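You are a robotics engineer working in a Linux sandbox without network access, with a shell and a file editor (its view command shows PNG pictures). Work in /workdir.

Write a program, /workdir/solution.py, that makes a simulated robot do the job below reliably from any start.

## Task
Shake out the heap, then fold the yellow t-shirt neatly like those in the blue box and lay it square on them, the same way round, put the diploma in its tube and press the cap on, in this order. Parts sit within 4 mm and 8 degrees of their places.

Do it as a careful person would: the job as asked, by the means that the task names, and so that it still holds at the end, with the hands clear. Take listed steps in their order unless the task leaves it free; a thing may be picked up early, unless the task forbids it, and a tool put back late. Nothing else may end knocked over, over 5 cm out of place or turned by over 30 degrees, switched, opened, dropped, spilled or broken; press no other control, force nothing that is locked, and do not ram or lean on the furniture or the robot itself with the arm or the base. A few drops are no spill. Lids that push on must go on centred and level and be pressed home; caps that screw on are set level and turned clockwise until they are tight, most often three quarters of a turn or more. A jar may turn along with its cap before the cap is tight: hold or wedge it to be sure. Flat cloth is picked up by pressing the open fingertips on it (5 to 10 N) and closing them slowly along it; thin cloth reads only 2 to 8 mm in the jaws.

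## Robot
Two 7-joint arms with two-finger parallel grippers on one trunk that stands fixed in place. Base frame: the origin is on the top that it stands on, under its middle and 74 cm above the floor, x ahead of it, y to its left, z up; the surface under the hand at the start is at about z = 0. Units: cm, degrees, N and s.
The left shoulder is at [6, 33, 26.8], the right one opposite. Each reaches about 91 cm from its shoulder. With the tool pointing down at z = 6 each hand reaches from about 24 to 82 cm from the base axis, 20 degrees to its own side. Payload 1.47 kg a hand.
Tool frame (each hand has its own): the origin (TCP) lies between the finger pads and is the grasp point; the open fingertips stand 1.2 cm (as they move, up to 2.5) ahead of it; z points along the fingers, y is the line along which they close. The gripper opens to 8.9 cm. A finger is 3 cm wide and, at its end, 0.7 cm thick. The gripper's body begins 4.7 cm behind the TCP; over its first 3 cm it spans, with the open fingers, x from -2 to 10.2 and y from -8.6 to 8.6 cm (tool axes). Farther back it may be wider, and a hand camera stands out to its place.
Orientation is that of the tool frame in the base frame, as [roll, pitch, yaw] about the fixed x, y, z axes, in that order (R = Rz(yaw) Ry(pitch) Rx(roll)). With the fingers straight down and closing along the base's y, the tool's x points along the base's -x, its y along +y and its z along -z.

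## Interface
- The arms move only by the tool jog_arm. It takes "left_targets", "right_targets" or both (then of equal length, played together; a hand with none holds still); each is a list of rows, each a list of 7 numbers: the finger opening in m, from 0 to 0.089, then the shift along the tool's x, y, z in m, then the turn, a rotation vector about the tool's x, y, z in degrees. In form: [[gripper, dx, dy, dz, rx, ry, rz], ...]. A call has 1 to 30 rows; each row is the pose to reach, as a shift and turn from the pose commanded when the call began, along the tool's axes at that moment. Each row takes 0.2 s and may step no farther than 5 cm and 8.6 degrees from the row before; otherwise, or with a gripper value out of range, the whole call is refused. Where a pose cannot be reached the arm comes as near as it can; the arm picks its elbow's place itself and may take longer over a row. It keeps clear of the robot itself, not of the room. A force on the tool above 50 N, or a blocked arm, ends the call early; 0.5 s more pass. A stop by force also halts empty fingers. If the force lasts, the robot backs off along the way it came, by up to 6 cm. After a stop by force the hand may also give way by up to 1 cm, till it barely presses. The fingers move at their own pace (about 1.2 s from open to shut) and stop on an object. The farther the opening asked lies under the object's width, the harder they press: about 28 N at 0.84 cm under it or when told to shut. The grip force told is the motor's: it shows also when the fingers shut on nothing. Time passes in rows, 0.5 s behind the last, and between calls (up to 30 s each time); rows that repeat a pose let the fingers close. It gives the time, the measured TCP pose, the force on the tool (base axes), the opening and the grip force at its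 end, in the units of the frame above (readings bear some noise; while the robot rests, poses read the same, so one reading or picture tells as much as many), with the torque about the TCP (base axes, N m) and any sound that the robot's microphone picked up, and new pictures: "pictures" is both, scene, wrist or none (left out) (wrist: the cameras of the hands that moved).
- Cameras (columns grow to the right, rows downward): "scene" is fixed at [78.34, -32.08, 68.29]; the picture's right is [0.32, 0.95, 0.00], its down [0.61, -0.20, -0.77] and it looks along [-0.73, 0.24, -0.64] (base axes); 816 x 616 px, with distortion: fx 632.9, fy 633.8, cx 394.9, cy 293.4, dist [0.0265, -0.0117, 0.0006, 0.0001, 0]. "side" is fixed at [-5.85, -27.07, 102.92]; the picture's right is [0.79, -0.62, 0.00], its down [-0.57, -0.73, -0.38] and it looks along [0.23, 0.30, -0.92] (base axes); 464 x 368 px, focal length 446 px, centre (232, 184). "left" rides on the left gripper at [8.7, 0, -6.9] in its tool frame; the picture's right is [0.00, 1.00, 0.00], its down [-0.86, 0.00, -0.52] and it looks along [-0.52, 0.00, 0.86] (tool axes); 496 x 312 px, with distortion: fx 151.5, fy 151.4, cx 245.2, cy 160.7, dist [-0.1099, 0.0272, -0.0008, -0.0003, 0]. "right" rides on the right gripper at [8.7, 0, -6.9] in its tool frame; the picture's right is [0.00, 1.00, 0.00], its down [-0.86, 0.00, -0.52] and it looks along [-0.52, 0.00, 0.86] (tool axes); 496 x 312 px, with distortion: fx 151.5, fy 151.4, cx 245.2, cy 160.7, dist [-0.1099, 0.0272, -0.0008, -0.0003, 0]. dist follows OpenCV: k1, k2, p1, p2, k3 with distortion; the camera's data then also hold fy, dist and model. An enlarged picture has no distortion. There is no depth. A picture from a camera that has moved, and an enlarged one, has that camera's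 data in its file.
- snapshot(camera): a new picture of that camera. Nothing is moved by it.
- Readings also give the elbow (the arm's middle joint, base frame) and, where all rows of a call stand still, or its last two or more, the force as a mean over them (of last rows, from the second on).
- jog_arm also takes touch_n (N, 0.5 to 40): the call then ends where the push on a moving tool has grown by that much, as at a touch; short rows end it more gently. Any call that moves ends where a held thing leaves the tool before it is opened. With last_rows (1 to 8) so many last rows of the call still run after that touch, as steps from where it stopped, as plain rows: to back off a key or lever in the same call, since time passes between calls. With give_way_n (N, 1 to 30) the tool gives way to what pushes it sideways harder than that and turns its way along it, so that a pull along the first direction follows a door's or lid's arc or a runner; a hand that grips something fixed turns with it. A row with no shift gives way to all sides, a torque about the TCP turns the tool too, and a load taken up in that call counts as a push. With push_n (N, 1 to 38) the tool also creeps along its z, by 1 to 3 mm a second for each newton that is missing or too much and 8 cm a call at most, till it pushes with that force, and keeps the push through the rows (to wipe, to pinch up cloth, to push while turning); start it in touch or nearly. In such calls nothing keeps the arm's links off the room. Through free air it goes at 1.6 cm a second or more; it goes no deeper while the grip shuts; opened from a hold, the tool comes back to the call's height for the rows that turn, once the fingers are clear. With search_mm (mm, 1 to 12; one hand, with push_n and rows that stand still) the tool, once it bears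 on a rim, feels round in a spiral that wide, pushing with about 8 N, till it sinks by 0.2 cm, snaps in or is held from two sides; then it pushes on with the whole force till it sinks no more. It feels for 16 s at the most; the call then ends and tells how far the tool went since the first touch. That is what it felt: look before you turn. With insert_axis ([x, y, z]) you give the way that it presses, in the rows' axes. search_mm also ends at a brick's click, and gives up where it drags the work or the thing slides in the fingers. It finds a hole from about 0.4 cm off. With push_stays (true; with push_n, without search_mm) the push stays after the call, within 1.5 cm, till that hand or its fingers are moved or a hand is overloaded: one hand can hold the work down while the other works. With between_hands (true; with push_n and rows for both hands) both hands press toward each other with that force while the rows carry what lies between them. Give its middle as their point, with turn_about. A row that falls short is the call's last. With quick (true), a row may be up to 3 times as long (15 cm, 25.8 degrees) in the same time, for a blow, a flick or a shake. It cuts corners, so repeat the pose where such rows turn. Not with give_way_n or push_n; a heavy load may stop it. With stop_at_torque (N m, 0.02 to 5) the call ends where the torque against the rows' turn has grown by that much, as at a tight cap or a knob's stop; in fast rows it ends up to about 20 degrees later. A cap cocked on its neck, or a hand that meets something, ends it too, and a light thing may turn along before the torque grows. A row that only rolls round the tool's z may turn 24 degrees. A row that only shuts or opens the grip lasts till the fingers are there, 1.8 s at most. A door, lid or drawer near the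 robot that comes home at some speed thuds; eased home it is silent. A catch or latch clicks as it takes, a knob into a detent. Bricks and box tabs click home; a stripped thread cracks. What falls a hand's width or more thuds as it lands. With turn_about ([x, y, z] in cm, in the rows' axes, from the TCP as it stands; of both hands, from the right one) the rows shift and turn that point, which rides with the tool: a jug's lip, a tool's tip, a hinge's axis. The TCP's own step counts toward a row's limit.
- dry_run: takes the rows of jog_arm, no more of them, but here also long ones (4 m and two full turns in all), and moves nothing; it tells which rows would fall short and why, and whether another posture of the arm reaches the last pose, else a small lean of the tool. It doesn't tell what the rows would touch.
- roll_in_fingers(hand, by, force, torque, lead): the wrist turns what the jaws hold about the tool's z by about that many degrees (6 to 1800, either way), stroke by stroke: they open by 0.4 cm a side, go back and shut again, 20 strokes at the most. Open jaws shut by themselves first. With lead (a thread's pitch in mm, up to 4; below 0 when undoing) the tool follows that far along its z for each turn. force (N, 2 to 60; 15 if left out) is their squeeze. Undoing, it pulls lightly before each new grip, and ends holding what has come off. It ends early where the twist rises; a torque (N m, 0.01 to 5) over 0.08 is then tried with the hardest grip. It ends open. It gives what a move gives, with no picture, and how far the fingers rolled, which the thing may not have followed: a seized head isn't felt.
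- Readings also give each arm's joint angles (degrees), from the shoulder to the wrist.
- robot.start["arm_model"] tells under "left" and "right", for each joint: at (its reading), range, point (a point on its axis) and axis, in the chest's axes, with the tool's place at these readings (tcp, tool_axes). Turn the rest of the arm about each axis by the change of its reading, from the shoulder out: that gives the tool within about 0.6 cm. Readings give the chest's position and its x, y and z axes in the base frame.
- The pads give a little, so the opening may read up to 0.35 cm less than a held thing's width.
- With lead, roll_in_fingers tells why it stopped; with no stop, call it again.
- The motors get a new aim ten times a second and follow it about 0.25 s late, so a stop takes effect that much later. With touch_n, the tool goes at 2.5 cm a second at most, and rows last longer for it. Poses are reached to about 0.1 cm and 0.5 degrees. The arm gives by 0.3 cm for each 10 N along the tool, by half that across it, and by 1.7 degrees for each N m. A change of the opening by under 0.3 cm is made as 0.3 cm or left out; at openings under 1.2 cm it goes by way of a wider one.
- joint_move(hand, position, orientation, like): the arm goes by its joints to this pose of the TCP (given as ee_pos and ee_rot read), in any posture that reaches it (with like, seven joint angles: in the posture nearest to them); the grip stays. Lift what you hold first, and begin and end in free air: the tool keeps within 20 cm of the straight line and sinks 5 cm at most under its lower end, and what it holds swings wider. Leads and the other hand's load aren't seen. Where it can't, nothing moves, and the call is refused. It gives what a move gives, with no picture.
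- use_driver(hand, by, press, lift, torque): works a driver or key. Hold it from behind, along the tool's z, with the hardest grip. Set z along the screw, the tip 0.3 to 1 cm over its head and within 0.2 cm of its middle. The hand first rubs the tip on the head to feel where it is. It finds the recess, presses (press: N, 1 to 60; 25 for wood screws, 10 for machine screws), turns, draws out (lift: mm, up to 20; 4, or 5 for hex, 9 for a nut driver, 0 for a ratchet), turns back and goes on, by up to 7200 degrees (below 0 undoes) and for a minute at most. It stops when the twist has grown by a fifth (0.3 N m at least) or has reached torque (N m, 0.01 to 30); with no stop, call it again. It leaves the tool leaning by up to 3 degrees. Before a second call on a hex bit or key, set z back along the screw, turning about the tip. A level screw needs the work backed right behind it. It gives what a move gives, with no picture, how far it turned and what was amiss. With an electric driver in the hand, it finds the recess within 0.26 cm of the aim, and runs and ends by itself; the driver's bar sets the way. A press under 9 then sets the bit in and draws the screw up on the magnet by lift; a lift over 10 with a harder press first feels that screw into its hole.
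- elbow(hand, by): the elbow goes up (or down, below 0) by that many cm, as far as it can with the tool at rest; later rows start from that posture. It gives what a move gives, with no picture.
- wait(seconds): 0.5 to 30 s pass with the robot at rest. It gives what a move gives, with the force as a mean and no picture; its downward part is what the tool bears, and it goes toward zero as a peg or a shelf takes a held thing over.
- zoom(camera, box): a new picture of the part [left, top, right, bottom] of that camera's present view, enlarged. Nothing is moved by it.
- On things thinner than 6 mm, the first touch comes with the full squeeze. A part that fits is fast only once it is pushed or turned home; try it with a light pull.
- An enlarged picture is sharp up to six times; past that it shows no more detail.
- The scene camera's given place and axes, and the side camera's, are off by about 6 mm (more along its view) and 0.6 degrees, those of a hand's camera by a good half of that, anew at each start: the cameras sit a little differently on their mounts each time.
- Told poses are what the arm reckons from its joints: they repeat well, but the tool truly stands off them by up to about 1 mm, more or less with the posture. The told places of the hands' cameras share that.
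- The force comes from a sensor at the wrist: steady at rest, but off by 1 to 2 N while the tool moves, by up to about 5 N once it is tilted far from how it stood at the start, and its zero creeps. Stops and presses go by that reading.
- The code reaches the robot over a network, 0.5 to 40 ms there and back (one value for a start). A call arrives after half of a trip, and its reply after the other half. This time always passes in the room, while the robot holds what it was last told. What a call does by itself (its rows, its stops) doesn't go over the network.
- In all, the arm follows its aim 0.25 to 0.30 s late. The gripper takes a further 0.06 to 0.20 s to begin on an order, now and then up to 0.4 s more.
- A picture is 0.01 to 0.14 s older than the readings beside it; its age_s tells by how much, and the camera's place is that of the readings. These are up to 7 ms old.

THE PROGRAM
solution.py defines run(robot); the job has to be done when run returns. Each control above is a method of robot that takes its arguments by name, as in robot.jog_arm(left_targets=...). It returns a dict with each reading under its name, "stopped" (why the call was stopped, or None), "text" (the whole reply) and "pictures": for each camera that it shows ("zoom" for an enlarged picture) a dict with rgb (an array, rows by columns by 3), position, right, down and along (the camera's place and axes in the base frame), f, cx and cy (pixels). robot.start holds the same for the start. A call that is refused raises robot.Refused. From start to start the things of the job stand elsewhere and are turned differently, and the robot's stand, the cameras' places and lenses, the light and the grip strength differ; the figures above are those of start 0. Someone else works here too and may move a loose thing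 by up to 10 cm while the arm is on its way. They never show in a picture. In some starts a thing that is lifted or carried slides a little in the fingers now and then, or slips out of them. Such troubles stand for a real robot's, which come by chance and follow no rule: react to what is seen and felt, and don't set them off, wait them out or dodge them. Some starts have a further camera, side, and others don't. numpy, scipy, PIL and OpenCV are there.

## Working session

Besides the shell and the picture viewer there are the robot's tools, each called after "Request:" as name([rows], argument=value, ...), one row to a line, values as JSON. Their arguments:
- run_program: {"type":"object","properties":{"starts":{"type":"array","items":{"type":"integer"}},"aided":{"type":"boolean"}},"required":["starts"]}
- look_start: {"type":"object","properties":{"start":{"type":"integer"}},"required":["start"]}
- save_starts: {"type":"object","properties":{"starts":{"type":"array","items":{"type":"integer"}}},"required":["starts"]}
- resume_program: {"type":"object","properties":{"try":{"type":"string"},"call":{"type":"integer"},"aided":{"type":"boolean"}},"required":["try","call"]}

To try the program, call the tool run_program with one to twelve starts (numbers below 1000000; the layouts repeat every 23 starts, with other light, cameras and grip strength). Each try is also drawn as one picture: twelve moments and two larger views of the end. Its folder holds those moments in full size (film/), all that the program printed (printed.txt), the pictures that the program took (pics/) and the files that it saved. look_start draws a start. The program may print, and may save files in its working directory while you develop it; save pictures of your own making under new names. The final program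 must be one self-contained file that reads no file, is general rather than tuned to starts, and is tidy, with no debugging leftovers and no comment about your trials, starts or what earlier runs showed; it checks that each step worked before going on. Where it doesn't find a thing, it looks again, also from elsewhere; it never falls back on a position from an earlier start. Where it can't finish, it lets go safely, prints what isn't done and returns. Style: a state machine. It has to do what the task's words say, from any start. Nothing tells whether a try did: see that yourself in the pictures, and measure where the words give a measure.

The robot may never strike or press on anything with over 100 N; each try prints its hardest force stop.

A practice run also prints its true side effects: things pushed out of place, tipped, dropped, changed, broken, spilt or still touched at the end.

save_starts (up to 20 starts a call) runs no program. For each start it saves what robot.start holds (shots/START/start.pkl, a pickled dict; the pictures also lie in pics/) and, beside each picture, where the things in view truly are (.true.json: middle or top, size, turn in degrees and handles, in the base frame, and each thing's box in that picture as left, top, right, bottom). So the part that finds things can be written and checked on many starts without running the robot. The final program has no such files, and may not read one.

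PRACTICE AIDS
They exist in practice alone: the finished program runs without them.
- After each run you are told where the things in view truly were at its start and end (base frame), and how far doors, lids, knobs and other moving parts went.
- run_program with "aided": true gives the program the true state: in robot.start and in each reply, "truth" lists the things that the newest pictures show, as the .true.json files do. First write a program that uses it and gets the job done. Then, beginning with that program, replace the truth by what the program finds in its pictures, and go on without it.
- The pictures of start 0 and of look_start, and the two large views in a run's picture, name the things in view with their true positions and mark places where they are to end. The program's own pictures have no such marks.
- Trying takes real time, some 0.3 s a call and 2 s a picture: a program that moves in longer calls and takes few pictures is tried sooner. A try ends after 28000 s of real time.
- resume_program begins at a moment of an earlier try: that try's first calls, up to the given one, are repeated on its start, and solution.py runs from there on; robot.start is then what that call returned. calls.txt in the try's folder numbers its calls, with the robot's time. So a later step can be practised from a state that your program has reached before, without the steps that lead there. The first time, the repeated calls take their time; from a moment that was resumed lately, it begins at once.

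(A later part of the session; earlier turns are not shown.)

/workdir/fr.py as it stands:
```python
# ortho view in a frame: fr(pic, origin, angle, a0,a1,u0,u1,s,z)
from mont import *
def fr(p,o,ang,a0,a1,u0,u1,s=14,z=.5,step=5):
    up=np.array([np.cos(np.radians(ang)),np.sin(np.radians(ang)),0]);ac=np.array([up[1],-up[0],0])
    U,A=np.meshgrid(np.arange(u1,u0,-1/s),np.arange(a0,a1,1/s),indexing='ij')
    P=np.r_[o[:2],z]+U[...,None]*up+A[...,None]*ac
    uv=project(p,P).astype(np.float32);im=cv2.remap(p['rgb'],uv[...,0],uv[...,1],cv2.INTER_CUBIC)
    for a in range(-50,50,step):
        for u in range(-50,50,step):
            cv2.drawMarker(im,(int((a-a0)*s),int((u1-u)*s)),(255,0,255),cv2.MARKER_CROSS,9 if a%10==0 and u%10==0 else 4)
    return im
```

```bash
cd /workdir; cat src/a_motion.py src/c_see.py src/c_shirt.py
```

```text
import collections
import itertools
from dataclasses import dataclass, replace

import cv2
import numpy as np
from scipy import ndimage
from scipy.spatial.transform import Rotation

HANDS = ("left", "right")
OPEN = 8.9
FINGERTIP = 2.4
UP = np.array([0.0, 0.0, 1.0])
CAMERA_IN_TOOL = np.array([8.7, 0.0, -6.9])


class Trouble(Exception):
    """A step did not go as planned."""


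# ---------------------------------------------------------------- geometry

def heading(degrees):
    a = np.radians(degrees)
    return np.array([np.cos(a), np.sin(a), 0.0])


def azimuth(v):
    return float(np.degrees(np.arctan2(v[1], v[0])))


def wrap(degrees):
    return (degrees + 180.0) % 360.0 - 180.0


def at(p, z):
    return np.array([p[0], p[1], z], float)


def norm(v):
    return float(np.linalg.norm(v))


def turn(axis, degrees):
    return Rotation.from_rotvec(np.radians(degrees) * np.asarray(axis, float)).as_matrix()


def lean(toward, degrees):
    """The rotation that tips an upright hand's body toward a compass direction."""
    return turn(heading(toward + 90.0), degrees)


def upright(camera_side):
    """Fingers straight down, with the hand's camera toward a compass direction."""
    return turn(UP, camera_side) @ np.diag([1.0, -1.0, -1.0])


def frames(poses):
    """TCP places and tool axes of poses (fingertip x, y, z, camera side, lean x, lean y, opening)."""
    tilt = Rotation.from_rotvec(np.c_[-poses[:, 5], poses[:, 4], np.zeros(len(poses))], degrees=True)
    R = (tilt * Rotation.from_rotvec(np.outer(poses[:, 3], UP), degrees=True)).as_matrix() * [1, -1, -1]
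    return poses[:, :3] - FINGERTIP * R[:, :, 2], R


def other(hand):
    return HANDS[hand == "left"]


# ---------------------------------------------------------------- arm model

# Balls that cover the right arm standing straight up: joint, place from the shoulder, radius.
ARM_BALLS = np.array([
    (0, 0, 0, 0, 5.5), (0, 0, 0, -8, 5), (0, 0, 0, -15, 5), (0, 0, 0, -22, 5.3),
    (1, 0, 8, 0, 5.5), (1, 0, 8, 7, 5), (1, 0, 5, 13, 5), (1, 0, 0, 16, 5),
    (2, 0, -1, 22, 5), (2, 5.2, -7, 29.3, 5.2), (3, 5.2, 0.5, 29.3, 5.4),
    (3, 0, 0, 35, 5), (3, -2.5, 0, 41, 4.6), (3, -2.5, 0, 46, 4.6), (4, -2.5, -1, 51, 4.6),
    (4, -2.5, -6, 57, 4), (4, -2.5, -6, 63.5, 4.2), (5, -2.5, 0, 63.5, 4.2),
    (5, -10.1, 0, 63, 4.8), (5, -10.1, 0, 68, 4.2), (5, -10.1, 0, 73, 4.2)])
# Balls that cover the hand, in tool axes: place, radius, and how each follows the opening.
HAND_BALLS = np.array([
    (0, 2.3, -6.3, 3.6, 0), (0, -2.3, -6.3, 3.6, 0), (0, 1.9, -11, 4.1, 0), (0, -1.9, -11, 4.1, 0),
    (0, 0, -16.5, 5.3, 0), (9.2, 0, -7.8, 2.4, 0), (5.5, 0, -10, 1.8, 0), (-3.6, 0, -10, 2.9, 0),
    (0, 3.8, -4.7, 2.0, 0.33), (0, -3.8, -4.7, 2.0, -0.33), (0, 0.8, -1.5, 1.7, 0.5), (0, -0.8, -1.5, 1.7, -0.5)])
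RADII = np.r_[ARM_BALLS[:, 4], HAND_BALLS[:, 3]]
ROOT, WRIST = slice(0, 8), slice(15, None)
# The robot's own camera post.
POST = np.array([(0, 0, 3, 4.8), (3.5, 0, 10.5, 3.2), (-2, 0, 10.5, 3.5), (-7, 0, 11, 4), (-12, 0, 78, 9)]
                + [(2.5 - 0.26 * z, 0, z, 2.6) for z in range(15, 70, 4)], float)
# The arms keep out of these boxes (low corner, high corner) beyond the table's left edge.
KEEP_OUT = np.array([[(-99, 43, -99), (23, 99, 32)], [(-99, 45, -99), (-7.5, 99, 60)],
                     [(-99, 45, -99), (23, 99, 42)], [(-99, 53, -99), (23, 99, 60)]], float)


def jacobian(tcp, points, axes):
    return np.concatenate([np.cross(axes, tcp[:, None] - points) / 30, axes], 2)


class Arm:
    """Kinematics of one arm; every method works on a batch of postures (radians)."""

    def __init__(self, start, hand):
        model = start["arm_model"][hand]
        origin, axes = np.array(start["chest position"]), np.array(start["chest axes"])
        self.limits = np.radians(model["range"])
        self.points = np.array(model["point"]) @ axes + origin
        self.axes = np.array(model["axis"]) @ axes
        self.axes /= np.linalg.norm(self.axes, axis=1, keepdims=True)
        self.tcp = np.array(model["tcp"]) @ axes + origin
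        self.tool = (np.array(model["tool_axes"]) @ axes).T
        self.tcp, self.tool, self.points, self.axes = (v[0] for v in self.forward(-np.radians([model["at"]]))[:4])
        self.base = self.points[0]
        self.mirror = np.sign(self.axes[0, 2])

    def forward(self, q):
        """Tool place and axes, joint points and axes, and each link's turn and shift."""
        K = np.cross(np.eye(3), self.axes[:, None])
        steps = np.eye(3) + np.sin(q)[..., None, None] * K + (1 - np.cos(q))[..., None, None] * (K @ K)
        R, t = np.eye(3)[None], np.zeros((len(q), 3))
        points, turns, shifts = [], [], []
        for i in range(7):
            points.append(R @ self.points[i] + t)
            R = R @ steps[:, i]
            t = points[-1] - R @ self.points[i]
            turns.append(R)
            shifts.append(t)
        turns = np.stack(turns, 1)
        axes = np.einsum("njab,jb->nja", turns, self.axes)
        return R @ self.tcp + t, R @ self.tool, np.stack(points, 1), axes, turns, np.stack(shifts, 1)

    def follow(self, q, p, R, rounds=2):
        """The postures that jogging from q to the poses ends in, and by how much they miss (cm)."""
        for i in range(rounds + 1):
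            tcp, tool, points, axes = self.forward(q)[:4]
            error = np.c_[(p - tcp) / 30, Rotation.from_matrix(R @ tool.transpose(0, 2, 1)).as_rotvec()]
            if i == rounds:
                return q, 30 * np.linalg.norm(error, axis=1)
            J = jacobian(tcp, points, axes)
            dq = (J @ np.linalg.solve(J.transpose(0, 2, 1) @ J + 3e-4 * np.eye(6), error[..., None]))[..., 0]
            dq *= 0.4 / np.maximum(0.4, np.abs(dq).max(1, keepdims=True))
            q = np.clip(q + dq, self.limits[:, 0] + 0.05, self.limits[:, 1] - 0.05)

    def plain(self, p, R):
        """Postures with the elbow up for the poses, and by how much they miss (cm)."""
        wrist = p - 25 * R[:, :, 2] - self.base
        bearing = np.arctan2(wrist[:, 1], wrist[:, 0])
        side = R[:, :, 0] + R[:, :, 2] * R[:, 2:, 0] / (1.001 - R[:, 2:, 2])
        q = np.tile(np.radians([0.0, 0, 0, 110, 0, 70, 0]), (len(p), 1))
        q[:, 0] = self.mirror * bearing
        q[:, 6] = self.mirror * np.radians(wrap(np.degrees(bearing - np.arctan2(side[:, 1], side[:, 0]))))
        return self.follow(q, p, R, rounds=9)

    def elbow_up(self, q):
        """The postures after their elbows have gone up with the tool at rest, and how far they rose."""
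        p, R, before = self.forward(q)[:3]
        for _ in range(8):
            tcp, _, points, axes = self.forward(q)[:4]
            free = np.linalg.svd(jacobian(tcp, points, axes))[0][:, :, -1]
            slope = (np.cross(axes[:, :3], points[:, 3:4] - points[:, :3])[..., 2] * free[:, :3]).sum(1, keepdims=True)
            if np.abs(slope).max() < 2:
                break
            q = self.follow(q + np.sign(slope) * np.clip(0.12 * (np.abs(slope) - 1.5), 0, 0.22) * free, p, R, 1)[0]
        return q, points[:, 3, 2] - before[:, 3, 2]

    def sweep(self, q, first, last, steps, things):
        """Jogs between poses: the end postures and, for each step, the arm's balls and its margins (cm)."""
        balls, margins = [], []
        stride = np.linalg.norm((last - first) * [4, 4, 4, 0.4, 1.7, 1.7, 0], axis=1) / steps + 3
        for share in np.arange(1, steps + 1) / steps:
            before, (q, miss) = q, self.follow(q, *frames(first + share * (last - first)))
            swing = np.degrees(np.abs(q - before)[:, :4].max(1)) / stride
            balls.append(self.balls(q, last[0, 6]).astype(np.float32))
            margins.append(np.c_[clearance(balls[-1], things), 3.3 - 3 * miss, 4.5 - 2 * swing, self.spare(q) / 6])
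        return q, np.stack(balls, 1), np.stack(margins, 1)

    def spare(self, q):
        """How many degrees the postures stay from the joints' limits and from a stretched elbow."""
        margins = np.degrees(np.abs(q[..., None] - self.limits)).min(2)
        margins[:, 3] = np.minimum(np.degrees(q[:, 3]) - 35, margins[:, 3] + 7)
        return margins.min(1)

    def balls(self, q, opening):
        tcp, tool, _, _, turns, shifts = self.forward(q)
        joint = ARM_BALLS[:, 0].astype(int)
        rest = self.base + ARM_BALLS[:, 1:4] * [1, self.mirror, 1]
        hand = HAND_BALLS[:, :3] + np.outer(HAND_BALLS[:, 4], [0, opening, 0])
        return np.concatenate([np.einsum("njab,jb->nja", turns[:, joint], rest) + shifts[:, joint],
                               np.einsum("nab,jb->nja", tool, hand) + tcp[:, None]], 1)


def gaps(a, ra, b, rb):
    """The least gap between two sets of balls, for each member of the batch."""
    square = (a * a).sum(-1)[..., None] + (b * b).sum(-1)[..., None, :] - 2 * a @ np.swapaxes(b, -1, -2)
    return (np.sqrt(np.maximum(square, 0)) - ra[:, None] - rb).min((-1, -2))


def clearance(balls, things):
    """How far an arm stays from the post, the given things, the keep-out boxes, the table and itself."""
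    moving, radii = balls[..., 4:, :], RADII[4:]
    fixed = np.r_[POST, things]
    outside = np.maximum(KEEP_OUT[:, 0] - moving[..., None, :], moving[..., None, :] - KEEP_OUT[:, 1])
    return np.c_[gaps(moving, radii, fixed[:, :3], fixed[:, 3]),
                 (np.linalg.norm(np.maximum(outside, 0), axis=-1).min(-1) - radii).min(-1),
                 (moving[..., :-2, 2] - radii[:-2]).min(-1) + 1.5,
                 gaps(balls[..., WRIST, :], RADII[WRIST], balls[..., ROOT, :], RADII[ROOT])]


# ---------------------------------------------------------------- pictures

def project(picture, points):
    """The pixels at which a picture shows points of the base frame."""
    x, y, z = ((points - picture["position"]) @ picture[axis] for axis in ("right", "down", "along"))
    x, y = x / np.maximum(z, 0.1), y / np.maximum(z, 0.1)
    k1, k2, p1, p2, k3 = np.zeros(5) if picture.get("dist") is None else picture["dist"]
    r = x * x + y * y
    gain = 1 + r * (k1 + r * (k2 + r * k3))
    x, y = x * gain + 2 * p1 * x * y + p2 * (r + 2 * x * x), y * gain + p1 * (r + 2 * y * y) + 2 * p2 * x * y
    return np.stack([x * picture["f"] + picture["cx"], y * picture.get("fy", picture["f"]) + picture["cy"]], -1)


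def table_colour(picture):
    """The colour of the table top, which fills most of a picture from above."""
    rgb = cv2.blur(picture["rgb"], (5, 5))[::4, ::4].reshape(-1, 3).astype(float)
    grey = rgb[rgb.min(1) > 0.65 * rgb.max(1)]
    return np.median(grey[grey.sum(1) > np.percentile(grey.sum(1), 35)], axis=0)


class Chart:
    """A picture redrawn as a map of a level plane, with the table's colour as white."""

    def __init__(self, picture, white, middle, reach, scale=5):
        self.camera, self.scale, self.z = np.array(picture["position"], float), scale, middle[2]
        self.origin = np.array(middle[:2]) - reach
        self.grid = self.place(np.moveaxis(np.indices((int(2 * reach * scale) + 1,) * 2), 0, -1))
        pixels = project(picture, self.grid).astype(np.float32)
        self.rgb = cv2.remap(cv2.GaussianBlur((picture["rgb"] / white).astype(np.float32), (0, 0), 0.8),
                             pixels, None, cv2.INTER_LINEAR, borderMode=cv2.BORDER_REPLICATE)
        self.seen = ((pixels >= 0) & (pixels < picture["rgb"].shape[1::-1])).all(-1)
        r, g, b = np.moveaxis(self.rgb + 0.01, -1, 0)
        warm = self.seen & (g > 0.66 * r) & (r > 0.14)
        self.yellow = warm & (g < r) & (b / g < 0.9 * g / r - 0.14)
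        self.brown = warm & (g < 0.85 * r) & (b < 0.76 * g) & ~self.yellow
        self.red = self.seen & (g < 0.62 * r) & (b > 0.6 * g) & (b < 0.75 * r) & (r > 0.25)
        self.blue = self.seen & (r < 0.7 * b) & (g < 0.9 * b) & (b > 0.1)
        self.pale = self.seen & (r > 0.25) & (r > 0.8 * b) & (b > 0.7 * r)
        self.green = self.seen & (g > 1.08 * r) & (g > 1.18 * b) & (g > 0.2)

    def place(self, index):
        xy = np.asarray(index) / self.scale + self.origin
        return np.concatenate([xy, np.full(xy.shape[:-1] + (1,), self.z)], -1)

    def index(self, points):
        return (np.asarray(points)[..., :2] - self.origin) * self.scale

    def sample(self, field, points):
        index = np.moveaxis(self.index(np.atleast_2d(points)), -1, 0)
        return ndimage.map_coordinates(field.astype(np.float32, copy=False), index, order=1, mode="nearest")

    def raised(self, points, z):
        """Where what is drawn at the points truly is, if it lies at height z."""
        return self.camera + (points - self.camera) * (self.camera[2] - z) / (self.camera[2] - points[..., 2:])

    def area(self, mask):
        return mask.sum() / self.scale ** 2

    def morph(self, mask, operation, size):
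        kernel = cv2.getStructuringElement(cv2.MORPH_ELLIPSE, (int(size * self.scale) | 1,) * 2)
        return cv2.morphologyEx(mask.astype(np.uint8), operation, kernel) > 0

    def blobs(self, mask, least):
        """The connected parts of a mask that cover at least so many square cm, largest first."""
        labels, _ = ndimage.label(mask)
        sizes = np.bincount(labels.ravel())[1:] / self.scale ** 2
        return [labels == i + 1 for i in np.argsort(-sizes) if sizes[i] >= least]

    def outside(self, mask):
        """For each cell, how far it lies outside the mask (below zero inside)."""
        inner, outer = (cv2.distanceTransform(m.astype(np.uint8), cv2.DIST_L2, 5) for m in (mask, ~mask))
        return (outer - inner + mask - 0.5) / self.scale

    def outline(self, mask):
        contours, _ = cv2.findContours(mask.astype(np.uint8), cv2.RETR_EXTERNAL, cv2.CHAIN_APPROX_NONE)
        return self.place(max(contours, key=len)[:, 0, ::-1])

    def cloth(self):
        """The yellow garments in view, largest first."""
        mask = ndimage.binary_fill_holes(self.morph(self.morph(self.yellow, cv2.MORPH_OPEN, 0.6), cv2.MORPH_CLOSE, 1.0))
        return self.blobs(self.morph(mask, cv2.MORPH_OPEN, 1.0), 60)

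    def rims(self, radius):
        """Centres of round edges of about a radius, clearest first; the side away from the camera counts most."""
        logs = cv2.GaussianBlur(np.log(self.rgb + 0.25), (0, 0), 0.04 * self.scale)
        gx, gy = (np.gradient(logs, axis=axis) for axis in (0, 1))
        strength = np.sqrt((gx * gx + gy * gy).sum(-1))
        weight = self.seen / (strength + 1e-6) / (strength + 0.08)
        cos, sin = weight * (gx * gx - gy * gy).sum(-1), weight * 2 * (gx * gy).sum(-1)
        span = int(1.3 * radius * self.scale)
        x, y = np.mgrid[-span:span + 1, -span:span + 1] / self.scale
        bearing = np.arctan2(y, x)
        far = 0.3 + (np.cos(bearing - np.radians(azimuth(self.grid.mean((0, 1)) - self.camera))) > -0.1)
        scores = []
        for size in radius * np.array([0.96, 1, 1.04]):
            ring = far * np.exp(-((np.hypot(x, y) - size) * self.scale) ** 2)
            ring = ring / ring.sum() * np.exp(2j * bearing)
            scores.append(cv2.filter2D(cos, -1, ring.real) + cv2.filter2D(sin, -1, ring.imag))
        score = np.max(scores, axis=0)
        peaks = np.argwhere((score > 0.28) & (score == ndimage.maximum_filter(score, span)))
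        return self.place(peaks[np.argsort(-score[tuple(peaks.T)])])

    def near(self, point, radius):
        return np.hypot(*np.moveaxis(self.grid[..., :2] - point[:2], -1, 0)) < radius


# ---------------------------------------------------------------- the round things

@dataclass(frozen=True)
class Round:
    name: str
    top: float
    rim: float
    width: float
    squeeze: float = 0.0


TUBE = Round("tube", 16.3, 1.87, 4.2)
DIPLOMA = Round("diploma", 15.4, 1.27, 2.7, 0.4)
CAP = Round("cap", 2.5, 2.15, 4.4, 1.0)
SOCKET_TOP = 4.6
# How far the top of a cap that is home stands above the tube's mouth.
CAP_RISE = 0.85


def find_round(chart, thing):
    """The centre of the thing's top in a chart of that height, or None."""
    for centre in chart.rims(thing.rim)[:12]:
        inside = chart.near(centre, 0.7 * thing.rim)
        colour = np.median(chart.rgb[inside], axis=0)
        if thing is TUBE:
            fits = colour[0] < 0.45 and 1.5 < chart.area(chart.blue & chart.near(centre, 7)) < 40
        elif thing is DIPLOMA:
            rim = np.percentile(chart.rgb[chart.near(centre, 1.1 * thing.rim) & ~inside], 75, axis=0)
            fits = rim.min() > max(0.45, 0.62 * rim.max()) and 0.6 * colour.max() < colour.min() < 0.75 * rim.min()
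        else:
            fits = chart.yellow[inside].mean() > 0.8 and chart.area(chart.yellow & chart.near(centre, 4)) < 27
        if fits:
            return centre
    return None


# ---------------------------------------------------------------- the shirt

# The shirt lying flat: half its width, its length, and how far its star lies below the collar's tips.
HALF_WIDTH, LENGTH, STAR_DROP = 15.9, 42.3, 14.4
# Its top edge: distances from the middle, and how far the edge lies below the collar's tips there.
NECKLINE = ([0, 3.3, 5.1, 6.3, 11], [1.3, 1.0, 0, 1.0, 2.9])
# The line of print above the star is wider than this, the one below it narrower.
CAPTION_WIDTH = 10.4


@dataclass
class Frame:
    """A place on the table with a direction: up points from a shirt's hem to its collar."""
    origin: np.ndarray
    angle: float

    @property
    def up(self):
        return heading(self.angle)

    @property
    def across(self):
        return heading(self.angle - 90)

    def __call__(self, across, up, z=0.0):
        return at(self.origin, z) + np.multiply.outer(across, self.across) + np.multiply.outer(up, self.up)

    def local(self, points):
        return (points - self.origin) @ self.across, (points - self.origin) @ self.up

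    def turned(self, degrees):
        return Frame(self.origin, wrap(self.angle + degrees))


@dataclass
class Grip:
    """A spot for the fingertips, and the compass direction along which they close."""
    spot: np.ndarray
    outward: float
    opening: float = 4.0
    tilt: tuple = (0, 0)
    askew: float = 0.0
    play: float = 15.0
    square: bool = False


class Garment:
    """The silhouette of a shirt in a chart."""

    def __init__(self, chart, mask):
        self.chart, self.mask = chart, mask
        self.cells, self.edge = chart.grid[mask], chart.outline(mask)
        stars = chart.blobs(chart.red & mask, 3)
        self.star = chart.grid[stars[0]].mean(0) if stars else None
        self.openness = chart.area(mask) / (2 * HALF_WIDTH * LENGTH)
        self.lies_open = self.openness > 0.8

    def reach(self, frame, across):
        """How far it reaches up a frame, within a finger's width of a line."""
        a, up = frame.local(self.edge)
        return np.median([up[np.abs(a - across - off) < 0.2].max(initial=-99) for off in (-1, 0, 1)])

    def sides(self, frame, up):
        """How far it reaches to the right and to the left of a frame's line."""
        return np.array([self.reach(frame.turned(-90 * s), -s * up) for s in (1, -1)])

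    def collar(self, angle):
        """The middle between the collar's tips, where the top edge is most like the neckline."""
        frame, spots = Frame(self.star, angle), np.arange(-6.5, 6.6, 0.25)
        across, up = frame.local(self.edge)
        fits = []
        for middle in np.arange(-4, 4.1, 0.25):
            top = np.where(np.abs(across - middle - spots[:, None]) < 0.2, up, 0).max(1) + np.interp(np.abs(spots), *NECKLINE)
            line = np.polyfit(spots, top, 1)
            fits.append((np.std(top - np.polyval(line, spots)) + 0.015 * middle ** 2, middle, line[1]))
        return frame(*min(fits)[1:])

    def spine(self, angle):
        """For a shirt lying at full length, print up: its middle line from the collar, and its length."""
        if self.star is None:
            return None, 0
        rough = Frame(self.collar(angle), angle)
        length = self.reach(rough.turned(180), 0)
        right, left = self.sides(rough, 6 - length)
        middle = HALF_WIDTH - left if 22 < right + left < 27.5 else (right - left) / 2
        spine = Frame(rough.origin, azimuth(rough.origin - rough(middle, 6 - length)))
        aside, up = spine.local(self.star)
        if abs(length - LENGTH + 0.5) > 3.5 or abs(aside + 0.5) > 2 or abs(up + STAR_DROP) > 3 or abs(wrap(spine.angle - angle)) > 15:
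            return None, 0
        return spine, length

    def box(self, angle):
        """The middle and direction (the one nearest to angle) of a folded shirt, and its width and length."""
        step = (np.roll(self.edge, 4 * self.chart.scale, axis=0) - self.edge)[:, :2] @ [1, 1j]
        square = np.degrees(np.angle((step ** 4).sum())) / 4
        for _ in range(3):
            off = (np.degrees(np.angle(step)) - square + 45) % 90 - 45
            square += np.average(off, weights=np.exp(-(off / 12) ** 2))
        frame = Frame(np.zeros(3), angle + (square - angle + 45) % 90 - 45)
        across, up = frame.local(self.cells)
        sides, ends = np.percentile(across, [5, 95]), np.percentile(up, [0.3, 99.7])
        return Frame(frame(sides.mean(), ends.mean()), frame.angle), np.array([np.ptp(sides) / 0.9, np.ptp(ends) + 0.4])

    def end(self, toward):
        """The side facing a direction: a frame on it pointing outward, half its width, and how unlike the hem it is."""
        left, right = (self.edge[(self.edge @ heading(toward + s * 35)).argmax()] for s in (1, -1))
        frame, half = Frame(at(left + right, 0) / 2, azimuth(left - right) - 90), norm(left - right) / 2
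        bow = [self.reach(frame, across) for across in (-9, -3, 3, 9)]
        flanks = np.ravel([self.sides(frame, -depth) for depth in (3, 5, 7)]) - HALF_WIDTH + 0.5
        return frame, half, np.minimum(np.abs(np.r_[bow, flanks]), 4).mean()

    def hem(self, expected):
        """How unlike a hem the likeliest side is, and where it faces; on an open shirt it lies away from the star."""
        doubt = 0.7
        if self.lies_open and self.star is not None:
            expected, doubt = azimuth(self.cells.mean(0) - self.star), 3.0
        ends = [self.end(expected + off) for off in range(0, 360, 15)]
        return min((misfit + doubt * (abs(wrap(end.angle - expected)) > 30 + 5 * doubt), end.angle) for end, _, misfit in ends)

    def end_grips(self, toward, inset):
        """Grips just inside the two corners of the side facing a direction."""
        frame, half, _ = self.end(toward)
        return [Grip(frame(across, self.reach(frame, across) - 1.1), frame.angle, 3.4) for across in (inset - half, half - inset)]

    def chest_grips(self, angle):
        """Pairs of grips at the arms of a shirt lying open, the widest first."""
        frame = Frame(self.cells.mean(0), angle)
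        up = min(self.reach(frame, s * 14) for s in (-1, 1)) - 5.5
        return [[Grip(frame(s * half, up), angle) for s in (-1, 1)] for half in (14, -14, 12, -12)]

    def tips(self):
        """Grips at the pointed ends of a crumpled shirt, each with how blunt it is."""
        chart, edge = self.chart, self.edge
        blunt = 20 * chart.sample(cv2.GaussianBlur(self.mask.astype(np.float32), (0, 0), 1.8 * chart.scale), edge)
        for i in np.flatnonzero(blunt == ndimage.minimum_filter1d(blunt, 4 * chart.scale, mode="wrap")):
            outward = azimuth(edge[i] - chart.grid[self.mask & chart.near(edge[i], 3.5)].mean(0))
            yield Grip(at(edge[i] - 2.2 * heading(outward), 0), outward), blunt[i]

    def far_grips(self, let_go_at):
        """Pairs of pointed ends, the farthest apart first; after a hold by two hands, with the end that hung lowest."""
        held = Frame(let_go_at[0], azimuth(let_go_at[0] - let_go_at[1])) if let_go_at else None
        pairs = []
        for (a, blunt_a), (b, blunt_b) in itertools.combinations(self.tips(), 2):
            hung = max(abs(held.local(grip.spot)[0]) for grip in (a, b)) if held else 0
            pairs.append((blunt_a + blunt_b - norm(a.spot - b.spot) - 2 * hung, [a, b]))
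        return [grips for _, grips in sorted(pairs, key=lambda pair: pair[0])]


def hanging_chart(picture, left, right):
    """A chart of the upright plane through two fingertips, with x along them and y up."""
    along = heading(azimuth(left - right))
    axes = np.array([along, UP, np.cross(along, UP)])
    view = {**picture, **{name: axes @ picture[name] for name in ("right", "down", "along")},
            "position": axes @ (picture["position"] - (left + right) / 2)}
    return Chart(view, table_colour(picture), np.array([0, -8.0, 0]), 18, 4)


def shows_front(chart):
    """Whether a shirt hung up by its sleeves is seen from the front; its collar may hang over with the upper line of print."""
    x, y = chart.grid[..., 0], chart.grid[..., 1]
    cloth = chart.morph(chart.morph(chart.yellow, cv2.MORPH_CLOSE, 3.5), cv2.MORPH_ERODE, 1.0) & (np.abs(x) < 13)
    if chart.area(chart.red & cloth & (y < -6)) > 5:
        return True
    cloth &= np.abs(y + 5) < 5
    if not cloth.any():
        return False
    blueness = chart.rgb[..., 2] / (chart.rgb[..., 0] + 0.01)
    ink = cloth & (blueness > np.median(blueness[cloth]) + 0.3)
    lines = chart.blobs(chart.morph(ink, cv2.MORPH_DILATE, 1.5), 8)
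    return bool(lines) and np.ptp(x[lines[0] & ink]) < CAPTION_WIDTH
```

```bash
cd /workdir; sed -n 260,303p src/d_job.py; cat src/dev2.py; cat res.py; cat sk.py
```

```text
    def press(self, force, **options):
        """Pushes the right hand along its fingers; tells whether a snap was heard."""
        self.hands.play({"right": [self.hands.pose("right")] * 10}, push_n=force, **options)
        return "snap" in str(self.hands.last.get("heard"))

    def cap_height(self):
        """How far above the tube's mouth the right hand's fingertips first touch something."""
        mouth = self.found[TUBE]
        self.mind_things(TUBE)
        self.hands.move(*self.hands.plan(self.hands.routes_to({"right": Goal(mouth + 4 * UP, 1.5, give=0)})))
        self.hover(mouth - 0.5 * UP, pace=0.3, touch_n=4)
        self.mind_things()
        return self.hands.tip("right")[2] - mouth[2]

    # ------------------------------------------------------------ states

    def survey(self):
        """Finds what stands on the table and chooses where to fold."""
        self.hands.limber_up(REST)
        picture = self.look(LOOKOUT + (self.visits["survey"] - 1) * np.array([3, -4, 0]), 32, (90,), 15)
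        self.white = table_colour(picture)
        chart = Chart(picture, self.white, at(LOOKOUT, BOARD_TOP), 42, 4)
        boards = chart.blobs(chart.morph(chart.brown & chart.near(LOOKOUT, 33), cv2.MORPH_OPEN, 1.6), 40)
        if not boards:
            raise Trouble("the board is not in sight")
        rim = chart.outline(boards[0])
        self.board = cv2.convexHull(rim[:, :2].astype(np.float32))
        towel = chart.morph(chart.morph(chart.green, cv2.MORPH_OPEN, 0.8), cv2.MORPH_CLOSE, 12)
        towel = chart.grid[::6, ::6][towel[::6, ::6]]
        self.clutter = np.array([(*p[:2], -1, 4.0) for p in towel[::4]]).reshape(-1, 4)
        self.find_round_things(chart.grid[boards[0]].mean(0), [TUBE, DIPLOMA, CAP])
        self.site = self.choose_site([(p, 0.5) for p in towel] + [(p, -4) for p in rim[::8]])
        print("   site", *np.round([*self.site.origin[:2], self.site.angle], 1))  # DEV
        return self.assess

    def assess(self):
        """Looks at the shirt and picks the step that it is ready for."""
        shirt = self.shirt = self.see_shirt()
        if shirt is None:
            return self.check_stack if self.visits["stack"] else self.survey
        self.hands.settle(REST)
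        self.spine, length = shirt.spine(self.site.angle)
        self.show()  # DEV
VAR={'slip':[0]}
ORDER=[]
_K=[0]
def V(n): return VAR[n][_K[0]%len(VAR[n])]
_N=[0]
def _show(s):
    g=s.shirt;c=g.chart;k=1.5;o=np.ascontiguousarray(cv2.resize(np.clip(c.rgb*170,0,255).astype(np.uint8)*c.seen[...,None],None,fx=k,fy=k))
    px=lambda P:np.round(c.index(P)[...,::-1]*k).astype(np.int32)
    f,L=g.spine(s.site.angle)
    if f:
        for a in(-SIDE_FOLD,0,SIDE_FOLD): cv2.polylines(o,[px(f(np.array([a,a]),np.array([0,-L])))],False,(0,0,255),1)
        print('   SHOW',np.round([*s.site.local(f.origin),f.angle,L,*f.local(g.star)],1).tolist(),*['%.1f/%.1f'%tuple(g.sides(f,-d)) for d in(7,14,21,28,L-5)])
    o=np.ascontiguousarray(o[::-1,::-1,::-1]);_N[0]+=1
    m=int(7*c.scale*k);cv2.imwrite(f'dbg_{_N[0]:02d}.png',o[m:-m,m:-m])
Job.show=_show
def _spy(s):
    s.robot.snapshot(camera='scene');s.robot.snapshot(camera='right')
Job.spy=_spy
_S={'state':None,'n':None,'done':False}
LIMIT=300
def _keep(job,name):
    print('STATE',name);_S.update(state=name,n=None)
    if name in('shake_out','spread') and job.hands.last['clock']>LIMIT: raise RuntimeError('DEV time limit')
_pinch=Job.pinch
def pinch(s,*a,**k):
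    r=_pinch(s,*a,**k);_S['n']=0;return r
Job.pinch=pinch
_play=Hands.play
def play(s,tracks,**o):
    try: r=_play(s,tracks,**o)
    except Trouble: s.robot.snapshot(camera='scene');raise
    v=V('slip')
    if v and not _S['done'] and _S['state']==v[0] and _S['n'] is not None and any(map(len,tracks.values())):
        if _S['n']==v[2]:
            _S['done']=True;s.grip([v[1]],4.0);s.grip([v[1]],0,after=1);raise Trouble('FORCED slip')
        _S['n']+=1
    return r
Hands.play=play
_run=run
def run(robot):
    k=which(robot);_K[0]=ORDER.index(k) if k in ORDER else 0
    print('VAR',k,{n:V(n) for n in VAR})
    try: _run(robot)
    except Exception as e:
        print('EXC',repr(e),[(x.name,x.lineno) for x in traceback.extract_tb(e.__traceback__)][2:]);_print(repr(e)[:150])
# res.py run starts... : per start the last debug charts and the last view of the pile in the pile's frame
import sys,glob,os,re,json
from mont import *
from fr import fr
def pilepic(d,first=False,s=10):
    L=open(d+'/log.txt').read();m=re.search(r'   pile (.*)',L)
    if not m: return np.zeros((9,9,3),np.uint8)
    m=m[1].split();o=np.array([float(m[0]),float(m[1]),0]);a=float(m[2])
    z=[f for f in sorted(glob.glob(d+'/pics/*_zoom.png')) if json.load(open(f[:-4]+'.json'))['position'][0]<-8]
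    return fr(loadpic(z[0 if first else -1]),o,a,-16,16,-16,16,s,6)
if __name__=='__main__':
  run=sys.argv[1];ims=[];lab=[];N=int(os.environ.get('N',3));W=int(os.environ.get('W',220))
  for k in sys.argv[2:]:
    d=f'runs/{run}_start{k}';fs=sorted(glob.glob(d+'/dbg*'))
    fs=fs[len(fs)-N:] if N<=len(fs) else fs
    for f in fs: ims.append(cv2.imread(f)[...,::-1]);lab.append(k+' '+f[-6:-4])
    if N<9:
      for _ in range(N-len(fs)): ims.append(np.zeros((9,9,3),np.uint8));lab.append('')
    ims.append(pilepic(d,s=14));lab.append(k)
  save('v/a.png',mont([cv2.resize(i,(W,W),interpolation=cv2.INTER_AREA) for i in ims],1800//W,1,lab))
# sk.py run cam W starts : pictures of the last stack
import sys,glob
from mont import *
ims=[];lab=[];W=int(sys.argv[3])
for k in sys.argv[4:]:
    fs=sorted(glob.glob(f'runs/{sys.argv[1]}_start{k}/pics/*scene.png'))[-5:]
    for i,f in enumerate(fs):
        if sys.argv[2]=='right':
            n=int(f.split('/')[-1][:3]);f=f[:f.rindex('/')]+f'/{n+1:03d}_right.png'
        im=cv2.imread(f)[...,::-1];ims.append(cv2.resize(im,(W,W*im.shape[0]//im.shape[1]),interpolation=cv2.INTER_AREA));lab.append(f'{k} {i}')
save('v/a.png',mont(ims,5,1,lab))
```

```bash
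cd /workdir; for s in 46 49 58 50; do echo == $s; sed 's/ Q .*//' runs/022_start$s/log.txt | awk '/measure_pile/{f=1} /check_tube/{f=0} f' | cut -c1-210; done
```

```text
== 46
STATE measure_pile
[388.8|4255] look r:[-20.1,-16.2,30.5] [150,19,-11] F[-0.4,0.4,0.1] w8.87 <0 3.3>  
   pile -23.3 -11.0 117.2 16.9 20.9 -0.3 -3.1
STATE stack
[390.8|4260] look r:[-20.0,-16.2,30.6] [150,19,-11] F[-0.4,-0.1,0.4] w8.87 <0 2.6>  
[395.0|4267] look r:[23.9,-10.2,40.2] [90,0,-15] F[-0.4,0.2,0.2] w8.87   
[400.1|4279] pinch r:[23.8,-10.0,40.2] [90,0,-15] F[-0.2,0.1,0.2] w8.87 <0 2.0>  
[405.9|4295] pinch l:[29.6,-6.5,1.4] [-171,9,2] F[-0.2,0.4,0.8] w7.00 r:[17.9,-7.0,2.0] [187,-32,-4] F[0.1,0.0,-0.1] w6.97   
[410.7|4352] pinch l:[29.6,-6.6,0.6] [-171,8,1] F[-0.3,0.8,8.5] w0.79 MISS0.8 r:[18.6,-6.7,1.2] [187,-32,-4] F[-0.2,0.0,8.7] w0.72 MISS1.1   
[413.4|4391] stack l:[29.4,-4.3,22.8] [-177,31,1] F[-1.0,-0.2,0.6] w0.79 r:[17.8,-5.0,23.5] [183,-15,0] F[1.6,0.1,0.3] w0.72   
[417.2|4435] stack l:[3.7,-14.9,29.2] [-181,60,0] F[-3.1,-0.7,1.2] w0.79 r:[-7.8,-15.0,29.4] [180,-15,0] F[4.3,0.3,1.1] w0.72 <0 2.0><1 2.0>  
[418.5|4452] stack r:[-7.8,-15.0,29.4] [180,-15,0] F[4.5,0.0,1.3] w0.72   
[422.2|4489] stack l:[-23.3,2.2,25.9] [-160,38,-42] F[1.1,0.3,2.2] w0.72 r:[-34.1,-2.8,26.6] [207,-13,-7] F[0.1,0.0,-0.4] w0.68   
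[427.4|4553] lay l:[-14.4,-15.6,6.8] [-123,44,1] F[-0.6,-0.4,2.0] w0.72 r:[-24.8,-20.9,6.6] [207,5,-43] F[1.1,0.9,1.4] w0.68 <0 2.4><1 2.4>  
[428.6|4569] lay l:[-14.4,-15.6,6.8] [-123,44,1] F[1.2,-0.2,2.6] w3.04 r:[-24.9,-20.8,6.6] [207,5,-42] F[-0.7,0.1,0.0] w3.01   
[430.4|4580] lay l:[-11.2,-16.9,11.7] [-122,44,1] F[1.0,-0.4,2.2] w3.04 r:[-23.3,-24.1,11.6] [207,5,-43] F[-0.1,0.0,-0.1] w3.01   
STATE check_stack
[436.8|4590] look l:[44.2,21.7,27.8] [-90,0,0] F[-0.2,0.7,0.5] w3.04 r:[-19.4,-13.3,30.7] [150,19,-11] F[-0.5,-0.1,0.1] w8.87 <0 3.1>  
   RESULT [-0.6, -0.2, -5.9, 18.9, 21.7, 2.5, 1.3, -0.3, 0.7, -2.5]
== 49
STATE measure_pile
[154.6|1907] look r:[-20.1,-16.2,30.6] [150,19,-11] F[0.4,-0.4,0.0] w8.89 <0 3.3>  
   pile -23.2 -18.3 82.6 16.7 20.7 -0.3 -3.1
STATE stack
[156.4|1916] look r:[-20.0,-16.2,30.6] [150,19,-11] F[0.2,-0.3,0.1] w8.89 <0 2.6>  
[160.0|1921] look r:[24.0,-9.9,40.2] [90,0,-15] F[0.2,0.0,0.2] w8.89   
[164.5|1932] pinch r:[23.9,-9.9,40.2] [90,0,-15] F[0.5,-0.3,0.4] w8.89 <0 2.2>  
[168.8|1943] pinch l:[29.0,-3.5,1.4] [-172,15,2] F[-0.5,0.2,-0.1] w6.95 r:[17.2,-4.4,1.7] [194,-24,-6] F[0.7,0.1,0.7] w6.98   
[177.6|2128] pinch l:[28.9,-3.7,0.8] [-172,14,3] F[0.1,0.3,9.4] w0.79 MISS0.7 r:[17.7,-4.2,1.0] [194,-24,-6] F[-0.8,-2.0,11.2] w0.65 MISS0.9   
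[180.3|2192] stack l:[28.9,-1.3,22.7] [-174,30,2] F[-2.7,-0.5,-0.4] w0.72 r:[17.0,-2.8,23.7] [186,-15,-2] F[1.6,0.6,0.1] w0.65   
[183.8|2261] stack l:[3.8,-14.9,29.3] [-180,60,0] F[-4.7,-0.3,-0.6] w0.72 r:[-8.0,-14.9,29.4] [180,-15,0] F[3.6,0.1,1.1] w0.65 <0 2.6><1 2.6>  
[185.3|2285] stack r:[-8.0,-14.9,29.5] [180,-15,0] F[3.4,0.0,0.8] w0.65   
[187.9|2334] stack l:[-15.7,-7.3,26.4] [-187,52,-25] F[-4.0,0.2,-0.4] w0.72 r:[-27.6,-5.7,26.4] [173,-15,2] F[2.6,-0.2,0.5] w0.65   
[193.1|2448] lay l:[-18.4,-27.0,7.1] [-152,45,15] F[-3.4,0.4,0.2] w0.68 r:[-30.3,-25.6,6.8] [172,-20,-37] F[3.1,-0.2,1.2] w0.61 <0 2.5><1 2.5>  
[194.5|2474] lay l:[-18.2,-27.0,7.1] [-152,45,15] F[-1.0,-0.3,0.4] w2.99 r:[-30.3,-25.6,6.7] [172,-20,-37] F[0.5,-0.7,0.6] w2.99   
[196.3|2492] lay l:[-16.5,-30.0,11.2] [-157,43,23] F[-1.1,-0.1,0.1] w2.99 r:[-30.7,-29.0,11.6] [173,-20,-38] F[0.5,-0.3,0.5] w2.99   
STATE check_stack
[202.7|2501] look l:[44.2,21.8,28.0] [-90,0,0] F[0.0,0.0,-0.2] w2.99 r:[-19.3,-20.6,30.7] [150,19,-11] F[0.7,0.0,0.1] w8.89 <0 3.3>  
   RESULT [-0.2, -0.2, -2.4, 18.3, 22.4, 2.2, 1.2, 0.8, 0.8, -2.6]
== 58
STATE measure_pile
[149.5|1850] look r:[-20.0,-16.3,30.5] [150,19,-11] F[-0.6,0.7,1.6] w8.88 <0 3.3>  
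   pile -25.6 -17.8 75.7 17.0 21.0 -0.2 -3.2
STATE stack
[151.3|1856] look r:[-20.0,-16.3,30.5] [150,19,-11] F[-1.3,0.3,1.3] w8.88 <0 2.6>  
[154.8|1861] look r:[24.0,-9.9,40.3] [90,0,-15] F[-1.3,0.6,1.0] w8.88   
[160.4|1874] pinch r:[23.9,-9.9,40.3] [90,0,-15] F[-1.1,0.3,1.2] w8.88 <0 2.4>  
[165.6|1893] pinch l:[29.8,-2.0,1.8] [3,21,1] F[-0.2,-0.3,0.2] w7.00 r:[18.1,-2.6,1.3] [191,6,1] F[-0.2,0.1,0.8] w6.96   
[170.1|1975] pinch l:[29.5,-2.1,0.8] [3,21,1] F[-1.1,1.2,9.6] w0.76 MISS1.0 r:[18.1,-2.4,0.7] [191,5,1] F[-0.9,0.5,7.7] w0.84   
[172.9|2030] stack l:[29.7,0.1,22.7] [3,30,2] F[-2.2,-0.5,0.3] w0.76 r:[18.1,-0.8,23.5] [184,-14,-1] F[1.5,0.3,-0.8] w0.84   
[180.9|2185] stack l:[-16.8,-7.9,26.4] [-12,49,-17] F[-2.3,0.0,0.3] w0.68 r:[-28.4,-4.6,26.1] [165,-15,1] F[2.0,-0.5,-0.4] w0.84 <0 1.8><1 1.8>  
[186.7|2417] lay l:[-21.9,-27.1,7.2] [12,53,17] F[-2.2,0.5,0.4] w0.64 r:[-33.4,-24.2,6.5] [165,-13,-42] F[-0.3,1.1,3.4] w0.80 <0 2.4><1 2.4>  
[188.1|2448] lay l:[-21.8,-27.1,7.2] [12,53,17] F[-0.7,-0.5,0.5] w2.96 r:[-33.4,-24.2,6.3] [165,-13,-42] F[-1.6,1.1,2.2] w3.00   
[190.6|2466] lay l:[-20.4,-30.1,11.6] [13,58,29] F[-0.8,-0.5,0.6] w2.96 r:[-34.1,-27.5,11.5] [164,-9,-44] F[-1.7,1.2,2.0] w3.00   
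STATE check_stack
[197.6|2479] look r:[-34.1,-27.5,11.5] [164,-9,-44] F[-1.5,1.7,2.3] w3.00 <3 1.3>  
[200.0|2484] look l:[-20.5,-18.0,20.5] [8,82,13] F[-0.9,-0.7,0.6] w2.96 r:[-37.1,-24.6,25.5] [159,20,-35] F[-1.8,1.1,2.6] w3.00   
[201.6|2486] look l:[-20.4,-18.1,20.6] [8,82,13] F[-0.8,-0.8,0.6] w2.96   
[207.1|2494] look l:[44.0,21.9,28.1] [30,0,0] F[-0.5,-0.5,-0.1] w2.96 r:[-21.7,-20.0,30.8] [150,19,-11] F[-0.9,0.7,1.3] w8.88   
   RESULT [0.2, -0.3, -5.3, 17.5, 21.9, 2.4, 0.8, -1.2, -0.7, -2.7]
== 50
STATE measure_pile
[152.9|1933] look r:[-20.1,-16.3,30.6] [150,19,-11] F[-0.2,0.1,-0.2] w8.89 <0 3.3>  
   pile -23.0 -15.2 112.7 17.0 20.9 -0.2 -3.1
STATE stack
[154.7|1939] look r:[-20.0,-16.2,30.6] [150,19,-11] F[0.1,0.1,-0.4] w8.89 <0 2.6>  
[158.2|1947] look r:[24.0,-10.0,40.1] [90,0,-15] F[0.2,-0.1,-0.3] w8.89   
[163.0|1958] pinch r:[24.0,-10.0,40.1] [90,0,-15] F[0.0,0.2,-0.1] w8.89 <0 2.1>  
[167.1|1968] pinch l:[28.9,-2.4,1.8] [10,28,4] F[-0.1,-0.3,0.7] w6.97 r:[17.8,-3.0,1.4] [184,8,0] F[0.0,0.4,0.0] w6.99   
[171.5|2039] pinch l:[28.4,-2.6,1.1] [10,27,5] F[-1.4,0.7,10.1] w0.75 MISS0.8 r:[17.8,-2.9,0.7] [184,8,0] F[-0.6,-0.1,9.2] w0.73 MISS0.7   
[174.3|2104] stack l:[28.5,-0.3,22.8] [4,30,2] F[-3.6,-0.7,0.8] w0.68 r:[17.8,-1.3,23.6] [184,-15,-1] F[3.0,-0.1,-1.7] w0.68   
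[182.0|2247] stack l:[-22.5,-2.1,26.5] [0,55,-35] F[-4.5,-3.0,-1.0] w0.68 r:[-32.7,-6.3,26.4] [198,-14,-7] F[3.7,1.0,-1.1] w0.68 <0 2.2><1 2.2>  
[186.4|2340] lay l:[-16.5,-16.7,10.4] [37,45,3] F[-2.2,-1.6,0.2] w0.68 r:[-26.5,-21.0,10.1] [203,-3,-35] F[1.6,0.6,-0.3] w0.68 <0 2.4><1 2.4>  
[188.2|2373] lay r:[-26.6,-21.0,10.1] [203,-3,-35] F[1.6,0.6,-0.3] w0.68   
[189.5|2397] lay l:[-14.9,-20.6,7.0] [52,44,9] F[-2.6,-1.1,0.3] w0.68 r:[-24.9,-24.8,6.7] [203,1,-43] F[1.8,0.6,-0.2] w0.68   
[191.0|2423] lay l:[-14.9,-20.6,7.0] [53,44,10] F[-1.1,-1.2,0.2] w2.96 r:[-24.9,-24.8,6.7] [203,1,-43] F[0.2,0.0,-0.1] w2.96   
[192.7|2444] lay l:[-11.7,-22.2,11.7] [53,45,14] F[-1.4,-1.3,0.2] w2.96 r:[-23.5,-28.0,11.5] [203,1,-43] F[0.2,-0.1,-0.3] w2.96   
STATE check_stack
[198.0|2451] look l:[44.0,22.1,27.9] [30,0,0] F[0.2,0.0,-0.4] w2.96 r:[-19.0,-17.6,30.7] [150,19,-11] F[0.1,0.2,-0.1] w8.89 <0 2.6>  
   RESULT [0.1, -0.3, 0.0, 16.8, 22.2, 1.0, 1.0, 0.2, 0.2, -3.0]
```

```bash
cd /workdir; N=1 W=300 python res.py 022 46 47 48 49 50 51 52 53 58 60 67 68; cp v/a.png v/b.png; python sk.py 022 scene 360 46 49 58 50
```

```text
(no output)
```

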